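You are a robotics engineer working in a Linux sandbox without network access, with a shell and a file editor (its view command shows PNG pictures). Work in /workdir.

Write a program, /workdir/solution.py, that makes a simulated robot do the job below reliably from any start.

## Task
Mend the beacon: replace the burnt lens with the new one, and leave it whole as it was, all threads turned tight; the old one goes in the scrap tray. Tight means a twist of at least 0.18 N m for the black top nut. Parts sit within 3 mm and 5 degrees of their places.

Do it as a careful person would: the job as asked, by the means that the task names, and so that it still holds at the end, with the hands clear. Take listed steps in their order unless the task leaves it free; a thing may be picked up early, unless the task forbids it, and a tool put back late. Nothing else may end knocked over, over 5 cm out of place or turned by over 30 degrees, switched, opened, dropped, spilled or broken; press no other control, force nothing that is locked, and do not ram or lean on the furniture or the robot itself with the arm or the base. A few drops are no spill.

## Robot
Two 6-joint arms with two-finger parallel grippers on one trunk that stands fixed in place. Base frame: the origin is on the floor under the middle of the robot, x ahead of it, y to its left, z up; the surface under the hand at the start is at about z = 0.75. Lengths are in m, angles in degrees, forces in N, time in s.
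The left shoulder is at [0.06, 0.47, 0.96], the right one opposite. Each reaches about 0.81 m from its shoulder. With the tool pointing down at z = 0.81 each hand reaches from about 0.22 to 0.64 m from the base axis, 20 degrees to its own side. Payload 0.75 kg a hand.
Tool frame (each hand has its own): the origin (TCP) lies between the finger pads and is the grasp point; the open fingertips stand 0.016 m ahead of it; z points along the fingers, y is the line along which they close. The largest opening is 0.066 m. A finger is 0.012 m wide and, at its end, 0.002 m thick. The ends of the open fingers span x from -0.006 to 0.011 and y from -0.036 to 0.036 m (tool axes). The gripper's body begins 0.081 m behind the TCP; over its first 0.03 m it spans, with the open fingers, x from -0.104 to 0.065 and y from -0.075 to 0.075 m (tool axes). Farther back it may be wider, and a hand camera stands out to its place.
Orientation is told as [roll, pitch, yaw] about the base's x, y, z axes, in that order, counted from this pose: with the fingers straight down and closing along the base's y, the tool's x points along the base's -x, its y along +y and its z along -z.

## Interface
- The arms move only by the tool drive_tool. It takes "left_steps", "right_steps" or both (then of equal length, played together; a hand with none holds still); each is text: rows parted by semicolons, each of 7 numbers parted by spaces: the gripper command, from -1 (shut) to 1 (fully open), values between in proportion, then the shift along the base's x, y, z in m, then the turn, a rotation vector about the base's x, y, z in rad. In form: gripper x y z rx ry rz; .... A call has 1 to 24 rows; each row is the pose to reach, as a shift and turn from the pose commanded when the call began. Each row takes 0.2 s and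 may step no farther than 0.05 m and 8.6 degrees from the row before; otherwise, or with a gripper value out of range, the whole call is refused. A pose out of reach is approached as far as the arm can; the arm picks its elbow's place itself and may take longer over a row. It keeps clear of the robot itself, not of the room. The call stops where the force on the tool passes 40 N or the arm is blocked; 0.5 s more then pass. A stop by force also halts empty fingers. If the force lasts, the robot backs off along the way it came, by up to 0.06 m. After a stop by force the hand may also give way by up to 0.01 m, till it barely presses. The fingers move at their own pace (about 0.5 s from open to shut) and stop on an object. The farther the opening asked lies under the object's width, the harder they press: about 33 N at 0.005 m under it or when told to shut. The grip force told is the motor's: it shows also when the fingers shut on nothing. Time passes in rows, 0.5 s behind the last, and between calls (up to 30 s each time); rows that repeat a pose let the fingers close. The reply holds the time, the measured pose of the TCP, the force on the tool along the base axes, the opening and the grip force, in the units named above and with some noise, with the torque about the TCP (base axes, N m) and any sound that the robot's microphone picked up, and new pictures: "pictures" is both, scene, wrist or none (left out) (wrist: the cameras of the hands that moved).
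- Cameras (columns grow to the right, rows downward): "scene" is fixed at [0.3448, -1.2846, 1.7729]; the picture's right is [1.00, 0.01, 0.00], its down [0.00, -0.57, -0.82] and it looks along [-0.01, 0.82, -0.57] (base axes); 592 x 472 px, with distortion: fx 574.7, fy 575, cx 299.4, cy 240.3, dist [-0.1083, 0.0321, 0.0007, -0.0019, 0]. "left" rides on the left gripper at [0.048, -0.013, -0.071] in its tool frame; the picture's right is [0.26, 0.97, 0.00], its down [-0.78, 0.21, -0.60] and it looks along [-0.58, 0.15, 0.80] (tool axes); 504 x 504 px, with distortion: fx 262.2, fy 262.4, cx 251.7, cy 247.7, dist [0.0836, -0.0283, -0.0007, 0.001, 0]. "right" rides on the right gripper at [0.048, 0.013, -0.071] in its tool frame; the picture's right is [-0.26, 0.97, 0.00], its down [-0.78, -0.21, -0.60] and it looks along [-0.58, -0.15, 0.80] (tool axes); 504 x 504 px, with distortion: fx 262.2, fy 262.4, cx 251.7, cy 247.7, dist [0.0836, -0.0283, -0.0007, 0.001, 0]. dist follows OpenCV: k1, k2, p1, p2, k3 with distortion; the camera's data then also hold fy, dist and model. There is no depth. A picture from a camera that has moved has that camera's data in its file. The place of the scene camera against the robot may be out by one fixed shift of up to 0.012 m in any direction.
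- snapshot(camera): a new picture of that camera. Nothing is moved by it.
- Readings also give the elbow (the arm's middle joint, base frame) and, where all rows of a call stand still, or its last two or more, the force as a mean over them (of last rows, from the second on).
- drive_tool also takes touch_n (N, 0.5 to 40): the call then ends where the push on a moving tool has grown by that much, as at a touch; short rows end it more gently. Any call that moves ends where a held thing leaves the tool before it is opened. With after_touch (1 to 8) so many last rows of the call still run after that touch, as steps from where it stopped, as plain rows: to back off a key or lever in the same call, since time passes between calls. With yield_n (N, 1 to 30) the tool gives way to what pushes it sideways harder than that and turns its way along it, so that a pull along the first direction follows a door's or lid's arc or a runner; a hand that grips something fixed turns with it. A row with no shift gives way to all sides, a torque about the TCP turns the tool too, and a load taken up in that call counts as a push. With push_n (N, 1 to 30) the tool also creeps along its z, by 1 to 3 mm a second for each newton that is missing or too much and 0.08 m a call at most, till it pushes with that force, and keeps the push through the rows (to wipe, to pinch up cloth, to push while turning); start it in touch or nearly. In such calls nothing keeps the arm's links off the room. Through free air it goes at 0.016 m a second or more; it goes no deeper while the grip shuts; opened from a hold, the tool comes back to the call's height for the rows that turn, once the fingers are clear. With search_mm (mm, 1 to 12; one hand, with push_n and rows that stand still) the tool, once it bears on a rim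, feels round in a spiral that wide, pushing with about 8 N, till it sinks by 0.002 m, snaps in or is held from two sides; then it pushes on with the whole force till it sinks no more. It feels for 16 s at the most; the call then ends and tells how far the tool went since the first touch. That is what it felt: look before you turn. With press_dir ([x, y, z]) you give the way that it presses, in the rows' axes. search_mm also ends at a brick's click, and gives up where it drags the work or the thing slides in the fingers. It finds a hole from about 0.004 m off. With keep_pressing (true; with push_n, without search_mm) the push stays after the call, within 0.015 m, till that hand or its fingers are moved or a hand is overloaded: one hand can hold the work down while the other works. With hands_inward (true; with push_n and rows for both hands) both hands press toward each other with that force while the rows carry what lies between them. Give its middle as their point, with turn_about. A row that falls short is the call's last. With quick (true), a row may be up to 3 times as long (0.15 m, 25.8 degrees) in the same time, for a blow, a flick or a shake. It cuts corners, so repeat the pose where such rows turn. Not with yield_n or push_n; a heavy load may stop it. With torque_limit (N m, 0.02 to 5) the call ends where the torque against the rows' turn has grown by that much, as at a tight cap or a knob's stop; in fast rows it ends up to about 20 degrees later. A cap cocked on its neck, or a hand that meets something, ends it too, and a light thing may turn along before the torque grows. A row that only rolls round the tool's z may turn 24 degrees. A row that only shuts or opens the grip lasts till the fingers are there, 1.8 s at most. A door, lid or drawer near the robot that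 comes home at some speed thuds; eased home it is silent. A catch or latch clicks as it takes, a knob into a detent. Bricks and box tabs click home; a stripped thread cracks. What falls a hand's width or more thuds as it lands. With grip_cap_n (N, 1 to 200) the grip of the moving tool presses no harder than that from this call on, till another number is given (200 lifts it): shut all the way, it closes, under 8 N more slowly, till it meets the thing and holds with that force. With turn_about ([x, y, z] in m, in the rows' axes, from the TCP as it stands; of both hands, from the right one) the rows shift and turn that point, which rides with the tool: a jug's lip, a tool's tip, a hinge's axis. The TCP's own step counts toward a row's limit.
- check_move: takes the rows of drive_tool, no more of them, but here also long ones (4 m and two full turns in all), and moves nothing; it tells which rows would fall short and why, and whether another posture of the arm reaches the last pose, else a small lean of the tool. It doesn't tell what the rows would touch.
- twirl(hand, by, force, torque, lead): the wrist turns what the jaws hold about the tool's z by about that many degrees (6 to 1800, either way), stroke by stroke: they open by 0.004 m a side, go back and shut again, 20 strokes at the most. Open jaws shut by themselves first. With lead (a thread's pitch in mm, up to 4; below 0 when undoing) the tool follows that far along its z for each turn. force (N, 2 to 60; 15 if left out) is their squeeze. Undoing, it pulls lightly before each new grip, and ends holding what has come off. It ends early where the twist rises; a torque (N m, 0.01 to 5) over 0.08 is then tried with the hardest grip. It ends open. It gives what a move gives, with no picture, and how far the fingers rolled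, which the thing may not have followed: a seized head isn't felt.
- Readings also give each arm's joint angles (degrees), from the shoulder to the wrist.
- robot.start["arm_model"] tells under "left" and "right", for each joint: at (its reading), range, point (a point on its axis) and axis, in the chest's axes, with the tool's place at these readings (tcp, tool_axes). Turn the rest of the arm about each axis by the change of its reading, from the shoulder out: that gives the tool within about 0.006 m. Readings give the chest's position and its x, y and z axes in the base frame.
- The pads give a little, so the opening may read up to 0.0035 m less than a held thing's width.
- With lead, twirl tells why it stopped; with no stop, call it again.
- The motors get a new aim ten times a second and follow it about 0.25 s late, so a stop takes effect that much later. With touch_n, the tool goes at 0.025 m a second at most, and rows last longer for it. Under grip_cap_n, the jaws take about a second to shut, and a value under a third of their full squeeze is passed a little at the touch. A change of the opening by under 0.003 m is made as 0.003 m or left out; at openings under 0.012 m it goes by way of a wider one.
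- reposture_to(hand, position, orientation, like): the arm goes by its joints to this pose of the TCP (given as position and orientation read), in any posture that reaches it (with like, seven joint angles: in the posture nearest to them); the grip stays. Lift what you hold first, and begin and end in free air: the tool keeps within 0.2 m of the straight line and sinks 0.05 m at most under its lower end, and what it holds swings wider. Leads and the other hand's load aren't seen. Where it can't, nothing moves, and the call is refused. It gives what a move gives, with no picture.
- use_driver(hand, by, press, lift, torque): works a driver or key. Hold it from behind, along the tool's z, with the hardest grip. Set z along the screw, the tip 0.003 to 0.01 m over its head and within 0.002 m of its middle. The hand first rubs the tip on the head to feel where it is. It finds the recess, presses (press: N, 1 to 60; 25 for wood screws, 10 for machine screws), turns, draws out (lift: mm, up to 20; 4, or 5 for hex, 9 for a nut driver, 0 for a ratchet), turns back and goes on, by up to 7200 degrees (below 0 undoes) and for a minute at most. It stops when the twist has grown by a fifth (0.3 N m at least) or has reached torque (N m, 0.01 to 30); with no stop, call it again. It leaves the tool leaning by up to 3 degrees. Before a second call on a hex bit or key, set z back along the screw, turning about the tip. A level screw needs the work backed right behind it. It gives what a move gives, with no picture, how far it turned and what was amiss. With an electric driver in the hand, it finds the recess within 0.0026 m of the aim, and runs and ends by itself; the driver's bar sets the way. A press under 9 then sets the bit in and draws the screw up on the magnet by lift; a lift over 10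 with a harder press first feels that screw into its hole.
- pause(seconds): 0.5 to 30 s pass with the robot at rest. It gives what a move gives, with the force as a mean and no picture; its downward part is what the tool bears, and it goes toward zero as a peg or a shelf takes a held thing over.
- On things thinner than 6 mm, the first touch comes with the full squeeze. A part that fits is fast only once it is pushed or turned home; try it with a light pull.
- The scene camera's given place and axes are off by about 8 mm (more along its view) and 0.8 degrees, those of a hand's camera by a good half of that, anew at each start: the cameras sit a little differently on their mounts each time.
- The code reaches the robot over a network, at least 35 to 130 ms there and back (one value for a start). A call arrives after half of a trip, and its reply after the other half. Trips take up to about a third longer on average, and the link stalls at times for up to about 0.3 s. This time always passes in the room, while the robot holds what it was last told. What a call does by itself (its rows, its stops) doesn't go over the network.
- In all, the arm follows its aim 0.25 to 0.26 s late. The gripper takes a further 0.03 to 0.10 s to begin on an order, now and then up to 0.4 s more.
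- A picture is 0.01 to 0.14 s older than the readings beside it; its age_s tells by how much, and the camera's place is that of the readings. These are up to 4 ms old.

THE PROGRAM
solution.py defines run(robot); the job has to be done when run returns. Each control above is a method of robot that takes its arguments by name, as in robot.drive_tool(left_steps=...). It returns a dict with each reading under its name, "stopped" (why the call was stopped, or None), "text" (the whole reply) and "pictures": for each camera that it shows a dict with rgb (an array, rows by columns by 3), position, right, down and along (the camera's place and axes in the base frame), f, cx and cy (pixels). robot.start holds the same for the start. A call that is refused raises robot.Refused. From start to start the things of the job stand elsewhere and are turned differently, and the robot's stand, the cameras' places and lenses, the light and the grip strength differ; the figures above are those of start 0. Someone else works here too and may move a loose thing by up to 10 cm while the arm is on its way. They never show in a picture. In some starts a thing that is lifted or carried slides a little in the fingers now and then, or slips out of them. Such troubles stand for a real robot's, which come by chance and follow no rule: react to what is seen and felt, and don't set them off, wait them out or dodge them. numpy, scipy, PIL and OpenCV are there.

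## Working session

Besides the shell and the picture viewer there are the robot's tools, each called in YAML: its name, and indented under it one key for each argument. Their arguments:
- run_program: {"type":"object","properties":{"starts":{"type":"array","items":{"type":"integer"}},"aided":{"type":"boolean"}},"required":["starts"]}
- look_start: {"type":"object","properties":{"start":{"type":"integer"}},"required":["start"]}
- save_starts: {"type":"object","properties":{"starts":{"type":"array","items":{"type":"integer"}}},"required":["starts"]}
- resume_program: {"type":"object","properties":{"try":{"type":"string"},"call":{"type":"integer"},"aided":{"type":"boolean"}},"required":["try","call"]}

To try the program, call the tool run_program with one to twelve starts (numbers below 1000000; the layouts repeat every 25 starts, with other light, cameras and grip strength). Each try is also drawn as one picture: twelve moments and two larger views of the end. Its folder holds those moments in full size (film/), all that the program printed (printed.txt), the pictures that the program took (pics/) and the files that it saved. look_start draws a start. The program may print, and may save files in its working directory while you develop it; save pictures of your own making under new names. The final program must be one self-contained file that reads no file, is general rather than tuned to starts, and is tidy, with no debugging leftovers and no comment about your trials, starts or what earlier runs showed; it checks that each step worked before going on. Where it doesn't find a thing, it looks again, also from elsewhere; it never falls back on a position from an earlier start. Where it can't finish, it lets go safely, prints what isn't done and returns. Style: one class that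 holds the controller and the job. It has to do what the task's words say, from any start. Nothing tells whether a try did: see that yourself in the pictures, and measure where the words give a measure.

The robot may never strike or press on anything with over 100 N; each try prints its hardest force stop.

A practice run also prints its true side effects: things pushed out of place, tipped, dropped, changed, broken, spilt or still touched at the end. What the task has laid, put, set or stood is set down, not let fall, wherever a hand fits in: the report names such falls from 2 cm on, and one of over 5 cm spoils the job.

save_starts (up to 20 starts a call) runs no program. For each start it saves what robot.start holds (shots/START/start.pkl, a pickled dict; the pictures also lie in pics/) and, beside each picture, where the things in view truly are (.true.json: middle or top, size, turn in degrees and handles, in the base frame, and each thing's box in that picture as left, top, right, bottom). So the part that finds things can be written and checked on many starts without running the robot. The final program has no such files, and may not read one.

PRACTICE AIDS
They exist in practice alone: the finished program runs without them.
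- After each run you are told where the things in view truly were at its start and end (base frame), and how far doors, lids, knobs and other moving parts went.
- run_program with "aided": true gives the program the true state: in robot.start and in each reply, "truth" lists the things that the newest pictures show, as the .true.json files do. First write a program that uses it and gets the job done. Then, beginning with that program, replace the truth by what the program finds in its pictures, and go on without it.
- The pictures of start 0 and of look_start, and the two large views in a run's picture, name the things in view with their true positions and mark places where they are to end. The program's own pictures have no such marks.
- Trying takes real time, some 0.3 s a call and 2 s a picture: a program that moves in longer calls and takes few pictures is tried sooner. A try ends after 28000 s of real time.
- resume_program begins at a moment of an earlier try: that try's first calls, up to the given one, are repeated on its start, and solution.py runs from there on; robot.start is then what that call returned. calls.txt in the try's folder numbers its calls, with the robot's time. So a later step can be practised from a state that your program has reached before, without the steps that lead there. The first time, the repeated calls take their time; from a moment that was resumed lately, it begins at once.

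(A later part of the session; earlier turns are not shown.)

run_program:
  starts: [0,1,3,5,7,10,12,14,15,18,22,23]
  aided: true

```text
start 0: the program ran to its end; ended at 1237 s after 722 calls; force stops 0; side effects: none; picture: runs/024_start0/film.png
truly, at the start (base frame, m): beacon base middle [0.427, -0.008, 0.833], turned -82.0 degrees; green lens middle [0.427, -0.008, 0.802], turned -82.0 degrees; new lens middle [0.496, 0.155, 0.766], turned -100.0 degrees; red lens middle [0.427, -0.008, 0.866], turned -82.0 degrees; white sounder middle [0.427, -0.008, 0.894], turned -82.0 degrees; black top nut middle [0.427, -0.008, 0.917], turned -82.0 degrees; burnt lens middle [0.427, -0.008, 0.834], turned -82.0 degrees; col scrap top [0.437, -0.159, 0.754], turned -86.0 degrees; scrap tray middle [0.437, -0.159, 0.764], turned -86.0 degrees; case screw middle [0.622, 0.223, 0.768], turned 10.0 degrees; hard drive middle [0.642, -0.135, 0.76], turned -88.0 degrees; steel parts dish middle [0.64, 0.235, 0.771], turned -90.0 degrees; hard drive middle [0.643, -0.266, 0.76], turned -91.0 degrees; patch lead middle [0.652, 0.059, 0.753]
truly, at the end (base frame, m): beacon base middle [0.428, -0.008, 0.833], turned -82.0 degrees; green lens middle [0.428, -0.008, 0.802], turned -82.0 degrees; new lens middle [0.428, -0.009, 0.834], turned -146.0 degrees; red lens middle [0.428, -0.009, 0.866], turned -83.0 degrees; white sounder middle [0.427, -0.007, 0.894], turned 147.0 degrees; black top nut middle [0.428, -0.008, 0.917], turned 154.0 degrees; burnt lens middle [0.437, -0.154, 0.77], turned -58.0 degrees; col scrap top [0.437, -0.159, 0.754], turned -86.0 degrees; scrap tray middle [0.437, -0.159, 0.764], turned -86.0 degrees
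truly, parts that move: cable test button slides from 0 (shut) to 2 (open) mm: -0 at the start, -0 to -0 on the way, -0 at the end; cable tester power switch slides from 0 (shut) to 12 (open) mm: 0 at the start, 0 to 0 on the way, 0 at the end; label print button slides from 0 (shut) to 2 (open) mm: -0 at the start, -0 to -0 on the way, -0 at the end
Trouble: the red lens didn't slide home.
Trouble: there is no clear way for the hand.
Trouble: there is no clear way for the hand.
Trouble: the sounder can't be set down as it is held.
The beacon is mended.

start 1: the program ran to its end; ended at 585 s after 246 calls; force stops 0; side effects: col amber on the floor; picture: runs/024_start1/film.png
truly, at the start (base frame, m): beacon base middle [0.357, 0.035, 0.863], turned -69.0 degrees; green lens middle [0.357, 0.035, 0.832], turned -69.0 degrees; new lens middle [0.357, 0.044, 0.766], turned -68.0 degrees; red lens middle [0.357, 0.035, 0.896], turned -69.0 degrees; white sounder middle [0.357, 0.035, 0.924], turned -69.0 degrees; black top nut middle [0.357, 0.035, 0.947], turned -69.0 degrees; burnt lens middle [0.357, 0.035, 0.864], turned -69.0 degrees; col scrap top [0.354, -0.247, 0.754], turned -80.0 degrees; scrap tray middle [0.354, -0.247, 0.764], turned -80.0 degrees; case screw middle [0.572, 0.123, 0.768], turned 10.0 degrees; steel parts dish middle [0.59, 0.135, 0.771], turned -90.0 degrees; case screw middle [0.6, 0.155, 0.768], turned -70.0 degrees; case screw middle [0.61, 0.117, 0.768], turned 125.0 degrees; hard drive middle [0.592, -0.235, 0.76], turned -89.0 degrees; patch lead middle [0.602, -0.041, 0.753]; hard drive middle [0.593, -0.366, 0.76], turned -91.0 degrees
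truly, at the end (base frame, m): beacon base middle [0.426, 0.125, 0.833], turned -66.0 degrees; green lens middle [0.426, 0.125, 0.802], turned -66.0 degrees; red lens middle [0.426, 0.125, 0.866], turned -66.0 degrees; white sounder middle [0.426, 0.125, 0.894], turned -66.0 degrees; black top nut middle [0.426, 0.125, 0.917], turned -66.0 degrees; burnt lens middle [0.426, 0.125, 0.834], turned -66.0 degrees; col scrap top [0.354, -0.247, 0.754], turned -80.0 degrees; scrap tray middle [0.354, -0.247, 0.764], turned -80.0 degrees
truly, parts that move: cable tester power switch slides from 0 (shut) to 12 (open) mm: 0 at the start, 0 to 0 on the way, 0 at the end; cable test button slides from 0 (shut) to 2 (open) mm: -0 at the start, -0 to -0 on the way, -0 at the end; label print button slides from 0 (shut) to 2 (open) mm: -0 at the start, -0 to -0 on the way, -0 at the end
Trouble: the new lens isn't to be seen.
Trouble: the new lens isn't to be seen.
Trouble: the new lens isn't to be seen.
Trouble: the new lens isn't to be seen.
Trouble: the new lens isn't to be seen.
Trouble: the new lens isn't to be seen.
Not done: the burnt lens isn't in the scrap tray; the new lens isn't in; the nut isn't drawn tight; the work isn't checked.

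start 3: the program ran to its end; ended at 457 s after 272 calls; force stops 0; side effects: none; picture: runs/024_start3/film.png
truly, at the start (base frame, m): beacon base middle [0.36, 0.066, 0.833], turned -85.0 degrees; green lens middle [0.36, 0.066, 0.802], turned -85.0 degrees; new lens middle [0.343, 0.194, 0.766], turned -68.0 degrees; red lens middle [0.36, 0.066, 0.866], turned -85.0 degrees; white sounder middle [0.36, 0.066, 0.894], turned -85.0 degrees; black top nut middle [0.36, 0.066, 0.917], turned -85.0 degrees; burnt lens middle [0.36, 0.066, 0.834], turned -85.0 degrees; col scrap top [0.405, -0.218, 0.754], turned -129.0 degrees; scrap tray middle [0.405, -0.218, 0.764], turned -129.0 degrees; case screw middle [0.572, 0.223, 0.768], turned 10.0 degrees; steel parts dish middle [0.59, 0.235, 0.771], turned -90.0 degrees; case screw middle [0.6, 0.255, 0.768], turned -70.0 degrees; case screw middle [0.61, 0.217, 0.768], turned 125.0 degrees; hard drive middle [0.592, -0.135, 0.76], turned -88.0 degrees; patch lead middle [0.602, 0.059, 0.753]; hard drive middle [0.593, -0.266, 0.76], turned -91.0 degrees
truly, at the end (base frame, m): beacon base middle [0.36, 0.066, 0.833], turned -85.0 degrees; green lens middle [0.361, 0.066, 0.802], turned -86.0 degrees; new lens middle [0.36, 0.067, 0.834], turned -164.0 degrees; red lens middle [0.361, 0.067, 0.866], turned -86.0 degrees; white sounder middle [0.308, 0.149, 0.762], turned -4.0 degrees; black top nut middle [0.457, 0.167, 0.761], turned -175.0 degrees; burnt lens middle [0.406, -0.219, 0.77], turned -63.0 degrees; col scrap top [0.405, -0.219, 0.754], turned -129.0 degrees; scrap tray middle [0.405, -0.219, 0.764], turned -129.0 degrees
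truly, parts that move: label print button slides from 0 (shut) to 2 (open) mm: -0 at the start, -0 to -0 on the way, -0 at the end; dock clone button slides from 0 (shut) to 2 (open) mm: -0 at the start, -0 to -0 on the way, -0 at the end
Trouble: the sounder slipped out of the fingers.
Trouble: no grip serves to move the sounder.
Trouble: no grip serves to move the sounder.
Trouble: no grip serves to move the sounder.
Trouble: no grip serves to move the sounder.
Trouble: no grip serves to move the sounder.
Trouble: no grip serves to move the sounder.
Not done: the beacon isn't whole; the nut isn't drawn tight; the work isn't checked.

start 5: the program ran to its end; ended at 1018 s after 615 calls; force stops 0; side effects: none; picture: runs/024_start5/film.png
truly, at the start (base frame, m): beacon base middle [0.406, 0.008, 0.833], turned -75.0 degrees; green lens middle [0.406, 0.008, 0.802], turned -75.0 degrees; new lens middle [0.447, 0.194, 0.766], turned -91.0 degrees; red lens middle [0.406, 0.008, 0.866], turned -75.0 degrees; white sounder middle [0.406, 0.008, 0.894], turned -75.0 degrees; black top nut middle [0.406, 0.008, 0.917], turned -75.0 degrees; burnt lens middle [0.406, 0.008, 0.834], turned -75.0 degrees; col scrap top [0.475, -0.215, 0.754], turned -103.0 degrees; scrap tray middle [0.475, -0.215, 0.764], turned -103.0 degrees; hard drive middle [0.642, -0.135, 0.76], turned -88.0 degrees; hard drive middle [0.643, -0.266, 0.76], turned -91.0 degrees
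truly, at the end (base frame, m): beacon base middle [0.405, 0.006, 0.833], turned -71.0 degrees; green lens middle [0.406, 0.005, 0.802], turned -71.0 degrees; new lens middle [0.406, 0.005, 0.834], turned -157.0 degrees; red lens middle [0.405, 0.006, 0.866], turned -73.0 degrees; white sounder middle [0.405, 0.006, 0.894], turned -71.0 degrees; black top nut middle [0.405, 0.006, 0.917], turned 133.0 degrees; burnt lens middle [0.477, -0.214, 0.77], turned -95.0 degrees; col scrap top [0.475, -0.215, 0.754], turned -103.0 degrees; scrap tray middle [0.475, -0.215, 0.764], turned -103.0 degrees
truly, parts that move: label print button slides from 0 (shut) to 2 (open) mm: -0 at the start, -0 to -0 on the way, -0 at the end; dock clone button slides from 0 (shut) to 2 (open) mm: -0 at the start, -0 to -0 on the way, -0 at the end
Trouble: the hand didn't get to its place.
The beacon is mended.

start 7: the program ran to its end; ended at 1049 s after 598 calls; force stops 0; side effects: none; picture: runs/024_start7/film.png
truly, at the start (base frame, m): beacon base middle [0.501, -0.085, 0.833], turned -114.0 degrees; green lens middle [0.501, -0.085, 0.802], turned -114.0 degrees; new lens middle [0.508, 0.026, 0.766], turned -66.0 degrees; red lens middle [0.501, -0.085, 0.866], turned -114.0 degrees; white sounder middle [0.501, -0.085, 0.894], turned -114.0 degrees; black top nut middle [0.501, -0.085, 0.917], turned -114.0 degrees; burnt lens middle [0.501, -0.085, 0.834], turned -114.0 degrees; col scrap top [0.415, -0.324, 0.754], turned -101.0 degrees; case screw middle [0.622, 0.123, 0.768], turned 10.0 degrees; scrap tray middle [0.415, -0.324, 0.764], turned -101.0 degrees; steel parts dish middle [0.64, 0.135, 0.771], turned -90.0 degrees; patch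 lead middle [0.652, -0.041, 0.753]
truly, at the end (base frame, m): beacon base middle [0.5, -0.083, 0.833], turned -114.0 degrees; green lens middle [0.5, -0.083, 0.802], turned -114.0 degrees; new lens middle [0.5, -0.084, 0.834], turned -94.0 degrees; red lens middle [0.5, -0.084, 0.866], turned -134.0 degrees; white sounder middle [0.5, -0.084, 0.894], turned 157.0 degrees; black top nut middle [0.5, -0.083, 0.917], turned 128.0 degrees; burnt lens middle [0.414, -0.322, 0.77], turned 178.0 degrees; col scrap top [0.415, -0.324, 0.754], turned -101.0 degrees; scrap tray middle [0.415, -0.324, 0.764], turned -101.0 degrees
truly, parts that move: label print button slides from 0 (shut) to 2 (open) mm: -0 at the start, -0 to -0 on the way, -0 at the end; dock clone button slides from 0 (shut) to 2 (open) mm: -0 at the start, -0 to -0 on the way, -0 at the end; cable tester power switch slides from 0 (shut) to 12 (open) mm: 0 at the start, 0 to 0 on the way, 0 at the end
The beacon is mended.

start 10: the program ran to its end; ended at 817 s after 508 calls; force stops 0; side effects: none; picture: runs/024_start10/film.png
truly, at the start (base frame, m): beacon base middle [0.348, 0.157, 0.863], turned -137.0 degrees; green lens middle [0.348, 0.157, 0.832], turned -137.0 degrees; new lens middle [0.351, 0.169, 0.766], turned -104.0 degrees; red lens middle [0.348, 0.156, 0.896], turned -137.0 degrees; white sounder middle [0.348, 0.156, 0.924], turned -137.0 degrees; black top nut middle [0.348, 0.156, 0.947], turned -137.0 degrees; burnt lens middle [0.348, 0.157, 0.864], turned -137.0 degrees; col scrap top [0.357, -0.109, 0.754], turned 78.0 degrees; scrap tray middle [0.357, -0.109, 0.764], turned 78.0 degrees; case screw middle [0.522, 0.223, 0.768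], turned 10.0 degrees; steel parts dish middle [0.54, 0.235, 0.771], turned -90.0 degrees; case screw middle [0.55, 0.255, 0.768], turned -70.0 degrees; case screw middle [0.56, 0.217, 0.768], turned 125.0 degrees; hard drive middle [0.542, -0.135, 0.76], turned -89.0 degrees; patch lead middle [0.553, 0.059, 0.753]; paper ball middle [0.638, 0.312, 0.768]
truly, at the end (base frame, m): beacon base middle [0.353, 0.153, 0.833], turned -140.0 degrees; green lens middle [0.352, 0.153, 0.802], turned -140.0 degrees; new lens middle [0.353, 0.152, 0.834], turned -151.0 degrees; red lens middle [0.353, 0.152, 0.866], turned -140.0 degrees; white sounder middle [0.353, 0.152, 0.894], turned -142.0 degrees; black top nut middle [0.353, 0.153, 0.917], turned 86.0 degrees; burnt lens middle [0.356, -0.114, 0.77], turned 176.0 degrees; col scrap top [0.357, -0.109, 0.754], turned 78.0 degrees; scrap tray middle [0.357, -0.109, 0.764], turned 78.0 degrees; case screw middle [0.522, 0.223, 0.768], turned 10.0 degrees
truly, parts that move: cable tester power switch slides from 0 (shut) to 12 (open) mm: 0 at the start, 0 to 0 on the way, 0 at the end; cable test button slides from 0 (shut) to 2 (open) mm: -0 at the start, -0 to -0 on the way, -0 at the end; label print button slides from 0 (shut) to 2 (open) mm: -0 at the start, -0 to -0 on the way, -0 at the end
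Trouble: the beacon doesn't look whole.
Trouble: the beacon doesn't look whole.
Trouble: the beacon doesn't look whole.
Trouble: the beacon doesn't look whole.
The beacon is mended.

start 12: the program ran to its end; ended at 841 s after 516 calls; force stops 0; side effects: none; picture: runs/024_start12/film.png
truly, at the start (base frame, m): beacon base middle [0.39, 0.182, 0.863], turned -83.0 degrees; green lens middle [0.39, 0.182, 0.832], turned -83.0 degrees; new lens middle [0.388, 0.175, 0.766], turned -102.0 degrees; red lens middle [0.39, 0.182, 0.896], turned -83.0 degrees; white sounder middle [0.39, 0.182, 0.924], turned -83.0 degrees; black top nut middle [0.39, 0.182, 0.947], turned -83.0 degrees; burnt lens middle [0.39, 0.182, 0.864], turned -83.0 degrees; col scrap top [0.348, -0.009, 0.754], turned 100.0 degrees; scrap tray middle [0.348, -0.009, 0.764], turned 100.0 degrees; case screw middle [0.522, 0.273, 0.768], turned 10.0 degrees; steel parts dish middle [0.54, 0.285, 0.771], turned -90.0 degrees; hard drive middle [0.542, -0.085, 0.76], turned -88.0 degrees; case screw middle [0.55, 0.305, 0.768], turned -70.0 degrees; case screw middle [0.56, 0.267, 0.768], turned 125.0 degrees; patch lead middle [0.552, 0.109, 0.753]; right patch plug middle [0.618, 0.01, 0.757], turned -90.0 degrees
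truly, at the end (base frame, m): beacon base middle [0.391, 0.185, 0.833], turned -94.0 degrees; green lens middle [0.391, 0.184, 0.802], turned -94.0 degrees; new lens middle [0.392, 0.185, 0.834], turned -112.0 degrees; red lens middle [0.392, 0.185, 0.866], turned -95.0 degrees; white sounder middle [0.392, 0.185, 0.894], turned -95.0 degrees; black top nut middle [0.391, 0.185, 0.917], turned 120.0 degrees; burnt lens middle [0.353, -0.011, 0.77], turned -131.0 degrees; col scrap top [0.348, -0.009, 0.754], turned 100.0 degrees; case screw middle [0.522, 0.273, 0.768], turned 10.0 degrees; cross screwdriver middle [0.485, -0.505, 0.765], turned -86.0 degrees
truly, parts that move: cable test button slides from 0 (shut) to 2 (open) mm: -0 at the start, -0 to -0 on the way, -0 at the end
The beacon is mended.

start 14: the program ran to its end; ended at 663 s after 417 calls; force stops 0; side effects: none; picture: runs/024_start14/film.png
truly, at the start (base frame, m): beacon base middle [0.287, 0.132, 0.833], turned -88.0 degrees; green lens middle [0.287, 0.132, 0.802], turned -88.0 degrees; new lens middle [0.632, 0.113, 0.768], turned 117.0 degrees; red lens middle [0.287, 0.132, 0.866], turned -88.0 degrees; white sounder middle [0.287, 0.132, 0.894], turned -88.0 degrees; black top nut middle [0.287, 0.132, 0.917], turned -88.0 degrees; burnt lens middle [0.287, 0.132, 0.834], turned -88.0 degrees; col scrap top [0.286, -0.061, 0.754], turned -102.0 degrees; scrap tray middle [0.286, -0.061, 0.764], turned -102.0 degrees; patch lead middle [0.502, 0.009, 0.753]; steel parts dish middle [0.49, 0.185, 0.771], turned -90.0 degrees; hard drive middle [0.492, -0.185, 0.76], turned -89.0 degrees; left patch plug middle [0.568, 0.01, 0.757], turned -90.0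 degrees; right patch plug middle [0.568, -0.09, 0.757], turned -90.0 degrees; torch middle [0.63, 0.53, 1.302], turned -78.0 degrees
truly, at the end (base frame, m): beacon base middle [0.286, 0.131, 0.833], turned -90.0 degrees; green lens middle [0.286, 0.131, 0.802], turned -90.0 degrees; new lens middle [0.286, 0.131, 0.834], turned -21.0 degrees; red lens middle [0.285, 0.132, 0.866], turned -91.0 degrees; white sounder middle [0.285, 0.132, 0.894], turned -113.0 degrees; black top nut middle [0.286, 0.131, 0.917], turned 136.0 degrees; burnt lens middle [0.285, -0.062, 0.77], turned -110.0 degrees; col scrap top [0.286, -0.061, 0.754], turned -102.0 degrees; scrap tray middle [0.286, -0.061, 0.764], turned -102.0 degrees; hard drive middle [0.493, -0.316, 0.76], turned -91.0 degrees; case screw middle [0.472, 0.173, 0.768], turned 10.0 degrees; hard drive middle [0.492, -0.445, 0.76], turned -89.0 degrees; case screw middle [0.5, 0.205, 0.768], turned -70.0 degrees; steel parts dish middle [0.49, 0.185, 0.771], turned -90.0 degrees; hard drive middle [0.492, -0.185, 0.76], turned -89.0 degrees
The beacon is mended.

start 15: the program ran to its end; ended at 443 s after 277 calls; force stops 0; side effects: dish was pushed out of place; picture: runs/024_start15/film.png
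truly, at the start (base frame, m): beacon base middle [0.395, 0.24, 0.833], turned -117.0 degrees; green lens middle [0.395, 0.239, 0.802], turned -116.0 degrees; new lens middle [0.608, 0.184, 0.77], turned 158.0 degrees; red lens middle [0.395, 0.239, 0.866], turned -116.0 degrees; white sounder middle [0.395, 0.239, 0.894], turned -116.0 degrees; black top nut middle [0.395, 0.24, 0.917], turned -114.0 degrees; burnt lens middle [0.395, 0.239, 0.834], turned -116.0 degrees; col scrap top [0.397, 0.038, 0.754], turned -164.0 degrees; cross screwdriver middle [0.585, -0.505, 0.765], turned -86.0 degrees; usb stick middle [0.65, -0.52, 0.754], turned -80.0 degrees; hard drive middle [0.642, -0.345, 0.76], turned -89.0 degrees; dock test button middle [0.709, -0.48, 0.777], slid to -0.0 (shut 0.0, open 0.002); dock clone button middle [0.709, -0.435, 0.777], slid to -0.0 (shut 0.0, open 0.002); dock erase button middle [0.709, -0.525, 0.777], slid to -0.0 (shut 0.0, open 0.002); memory module middle [0.59, -0.719, 0.752], turned 2.0 degrees; flat screwdriver middle [0.67, 0.63, 1.295], turned -90.0 degrees
truly, at the end (base frame, m): beacon base middle [0.395, 0.244, 0.833], turned -114.0 degrees; green lens middle [0.395, 0.243, 0.802], turned -114.0 degrees; new lens middle [0.706, 0.127, 0.766], turned 31.0 degrees; red lens middle [0.52, 0.25, 0.766], turned -119.0 degrees; white sounder middle [0.469, 0.349, 0.762], turned -136.0 degrees; black top nut middle [0.49, 0.152, 0.761], turned 121.0 degrees; burnt lens middle [0.405, 0.038, 0.77], turned -136.0 degrees; col scrap top [0.397, 0.038, 0.754], turned -164.0 degrees
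truly, parts that move: dock test button slides from 0 (shut) to 2 (open) mm: -0 at the start, -0 to -0 on the way, -0 at the end; dock clone button slides from 0 (shut) to 2 (open) mm: -0 at the start, -0 to -0 on the way, -0 at the end; dock erase button slides from 0 (shut) to 2 (open) mm: -0 at the start, -0 to -0 on the way, -0 at the end
Trouble: the hand didn't get to its place.
Trouble: the hand didn't get to its place.
Trouble: the fingers missed the new lens.
Trouble: the hand didn't get to its place.
Trouble: the hand didn't get to its place.
Trouble: the hand didn't get to its place.
Trouble: the fingers missed the new lens.
Trouble: no grip serves to move the new lens.
Trouble: no grip serves to move the new lens.
Trouble: no grip serves to move the new lens.
Trouble: no grip serves to move the new lens.
Trouble: no grip serves to move the new lens.
Trouble: no grip serves to move the new lens.
Not done: the new lens isn't in; the beacon isn't whole; the nut isn't drawn tight; the work isn't checked.

start 18: the program ran to its end; ended at 720 s after 471 calls; force stops 0; side effects: none; picture: runs/024_start18/film.png
truly, at the start (base frame, m): beacon base middle [0.382, 0.096, 0.833], turned -92.0 degrees; green lens middle [0.382, 0.096, 0.802], turned -92.0 degrees; new lens middle [0.508, 0.253, 0.789], turned 43.0 degrees; red lens middle [0.382, 0.096, 0.866], turned -92.0 degrees; white sounder middle [0.382, 0.096, 0.894], turned -92.0 degrees; black top nut middle [0.382, 0.096, 0.917], turned -92.0 degrees; burnt lens middle [0.382, 0.096, 0.834], turned -92.0 degrees; col scrap top [0.323, -0.173, 0.754], turned -75.0 degrees; case screw middle [0.472, 0.273, 0.768], turned 10.0 degrees; scrap tray middle [0.323, -0.173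, 0.764], turned -75.0 degrees; steel parts dish middle [0.49, 0.285, 0.771], turned -90.0 degrees; case screw middle [0.5, 0.305, 0.768], turned -70.0 degrees; patch lead middle [0.503, 0.109, 0.753]; hard drive middle [0.492, -0.085, 0.76], turned -89.0 degrees; left patch plug middle [0.568, 0.11, 0.757], turned -90.0 degrees; paper ball middle [0.588, 0.362, 0.768]
truly, at the end (base frame, m): beacon base middle [0.38, 0.096, 0.833], turned -93.0 degrees; green lens middle [0.38, 0.097, 0.802], turned -94.0 degrees; new lens middle [0.38, 0.095, 0.834], turned -32.0 degrees; red lens middle [0.38, 0.097, 0.866], turned -40.0 degrees; white sounder middle [0.38, 0.096, 0.894], turned -93.0 degrees; black top nut middle [0.38, 0.096, 0.917], turned 111.0 degrees; burnt lens middle [0.317, -0.176, 0.77], turned -68.0 degrees; col scrap top [0.323, -0.173, 0.754], turned -75.0 degrees; scrap tray middle [0.323, -0.173, 0.764], turned -75.0 degrees; case screw middle [0.472, 0.273, 0.768], turned 10.0 degrees; cross screwdriver middle [0.435, -0.505, 0.765], turned -86.0 degrees; steel parts dish middle [0.49, 0.285, 0.771], turned -90.0 degrees; case screw middle [0.5, 0.305, 0.768], turned -70.0 degrees; hard drive middle [0.492, -0.345, 0.76], turned -89.0 degrees; hard drive middle [0.493, -0.216, 0.76], turned -91.0 degrees
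truly, parts that move: cable tester power switch slides from 0 (shut) to 12 (open) mm: 0 at the start, 0 to 0 on the way, 0 at the end; label print button slides from 0 (shut) to 2 (open) mm: -0 at the start, -0 to -0 on the way, -0 at the end; desk lamp switch slides from 0 (shut) to 2 (open) mm: -0 at the start, -0 to -0 on the way, -0 at the end; dock clone button slides from 0 (shut) to 2 (open) mm: -0 at the start, -0 to -0 on the way, -0 at the end
Trouble: the red lens slipped out of the fingers.
The beacon is mended.

start 22: the program ran to its end; ended at 785 s after 465 calls; force stops 0; side effects: none; picture: runs/024_start22/film.png
truly, at the start (base frame, m): beacon base middle [0.267, 0.067, 0.833], turned -102.0 degrees; green lens middle [0.267, 0.067, 0.802], turned -102.0 degrees; new lens middle [0.302, 0.142, 0.766], turned -86.0 degrees; red lens middle [0.267, 0.067, 0.866], turned -102.0 degrees; white sounder middle [0.267, 0.067, 0.894], turned -102.0 degrees; black top nut middle [0.267, 0.067, 0.917], turned -102.0 degrees; burnt lens middle [0.267, 0.067, 0.834], turned -102.0 degrees; col scrap top [0.258, -0.131, 0.754], turned -91.0 degrees; case screw middle [0.5, 0.205, 0.768], turned -70.0 degrees; case screw middle [0.472, 0.173, 0.768], turned 10.0 degrees; scrap tray middle [0.258, -0.131, 0.764], turned -91.0 degrees; steel parts dish middle [0.49, 0.185, 0.771], turned -90.0 degrees; paper ball middle [0.588, 0.262, 0.768]; hard drive middle [0.492, -0.185, 0.76], turned -89.0 degrees; patch lead middle [0.502, 0.009, 0.753]; desk lamp middle [0.716, 0.2, 0.978], turned -70.0 degrees
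truly, at the end (base frame, m): beacon base middle [0.265, 0.07, 0.833], turned -105.0 degrees; green lens middle [0.265, 0.07, 0.802], turned -105.0 degrees; new lens middle [0.265, 0.07, 0.834], turned -157.0 degrees; red lens middle [0.265, 0.069, 0.866], turned -107.0 degrees; white sounder middle [0.264, 0.07, 0.894], turned -106.0 degrees; black top nut middle [0.265, 0.07, 0.917], turned 80.0 degrees; burnt lens middle [0.256, -0.13, 0.77], turned -79.0 degrees; col scrap top [0.258, -0.131, 0.754], turned -91.0 degrees; scrap tray middle [0.258, -0.131, 0.764], turned -91.0 degrees; hard drive middle [0.493, -0.316, 0.76], turned -91.0 degrees; case screw middle [0.472, 0.173, 0.768], turned 10.0 degrees; hard drive middle [0.492, -0.445, 0.76], turned -89.0 degrees; case screw middle [0.5, 0.205, 0.768], turned -70.0 degrees; steel parts dish middle [0.49, 0.185, 0.771], turned -90.0 degrees; hard drive middle [0.492, -0.185, 0.76], turned -89.0 degrees
truly, parts that move: label print button slides from 0 (shut) to 2 (open) mm: -0 at the start, -0 to -0 on the way, -0 at the end; cable test button slides from 0 (shut) to 2 (open) mm: -0 at the start, -0 to -0 on the way, -0 at the end; cable tester power switch slides from 0 (shut) to 12 (open) mm: 0 at the start, 0 to 0 on the way, 0 at the end; dock clone button slides from 0 (shut) to 2 (open) mm: -0 at the start, -0 to -0 on the way, -0 at the end; dock test button slides from 0 (shut) to 2 (open) mm: -0 at the start, -0 to -0 on the way, -0 at the end
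Trouble: the new lens isn't where it was.
Trouble: the new lens isn't to be seen.
The beacon is mended.

start 23: the program ran to its end; ended at 244 s after 151 calls; force stops 0; side effects: none; picture: runs/024_start23/film.png
truly, at the start (base frame, m): beacon base middle [0.488, 0.125, 0.833], turned -102.0 degrees; green lens middle [0.488, 0.125, 0.802], turned -102.0 degrees; new lens middle [0.472, 0.218, 0.766], turned -74.0 degrees; red lens middle [0.488, 0.125, 0.866], turned -102.0 degrees; white sounder middle [0.488, 0.125, 0.894], turned -102.0 degrees; black top nut middle [0.488, 0.125, 0.917], turned -102.0 degrees; burnt lens middle [0.488, 0.125, 0.834], turned -102.0 degrees; col scrap top [0.386, -0.149, 0.754], turned -88.0 degrees; scrap tray middle [0.386, -0.149, 0.764], turned -88.0 degrees; case screw middle [0.622, 0.273, 0.768], turned 10.0 degrees; steel parts dish middle [0.64, 0.285, 0.771], turned -90.0 degrees; case screw middle [0.65, 0.305, 0.768], turned -70.0 degrees; case screw middle [0.66, 0.267, 0.768], turned 125.0 degrees
truly, at the end (base frame, m): beacon base middle [0.49, 0.123, 0.833], turned -99.0 degrees; green lens middle [0.49, 0.123, 0.802], turned -99.0 degrees; new lens middle [0.472, 0.218, 0.766], turned -74.0 degrees; red lens middle [0.49, 0.123, 0.866], turned -99.0 degrees; white sounder middle [0.49, 0.123, 0.894], turned -99.0 degrees; black top nut middle [0.489, 0.123, 0.923], turned 166.0 degrees; burnt lens middle [0.49, 0.123, 0.834], turned -99.0 degrees; col scrap top [0.386, -0.149, 0.754], turned -88.0 degrees; scrap tray middle [0.386, -0.149, 0.764], turned -88.0 degrees
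Trouble: the nut can't be set down as it is held.
Trouble: the nut can't be set down as it is held.
Trouble: the nut can't be set down as it is held.
Trouble: the nut can't be set down as it is held.
Trouble: the nut can't be set down as it is held.
Trouble: the nut can't be set down as it is held.
Not done: the burnt lens isn't in the scrap tray; the new lens isn't in; the beacon isn't whole; the nut isn't drawn tight; the work isn't checked.
```

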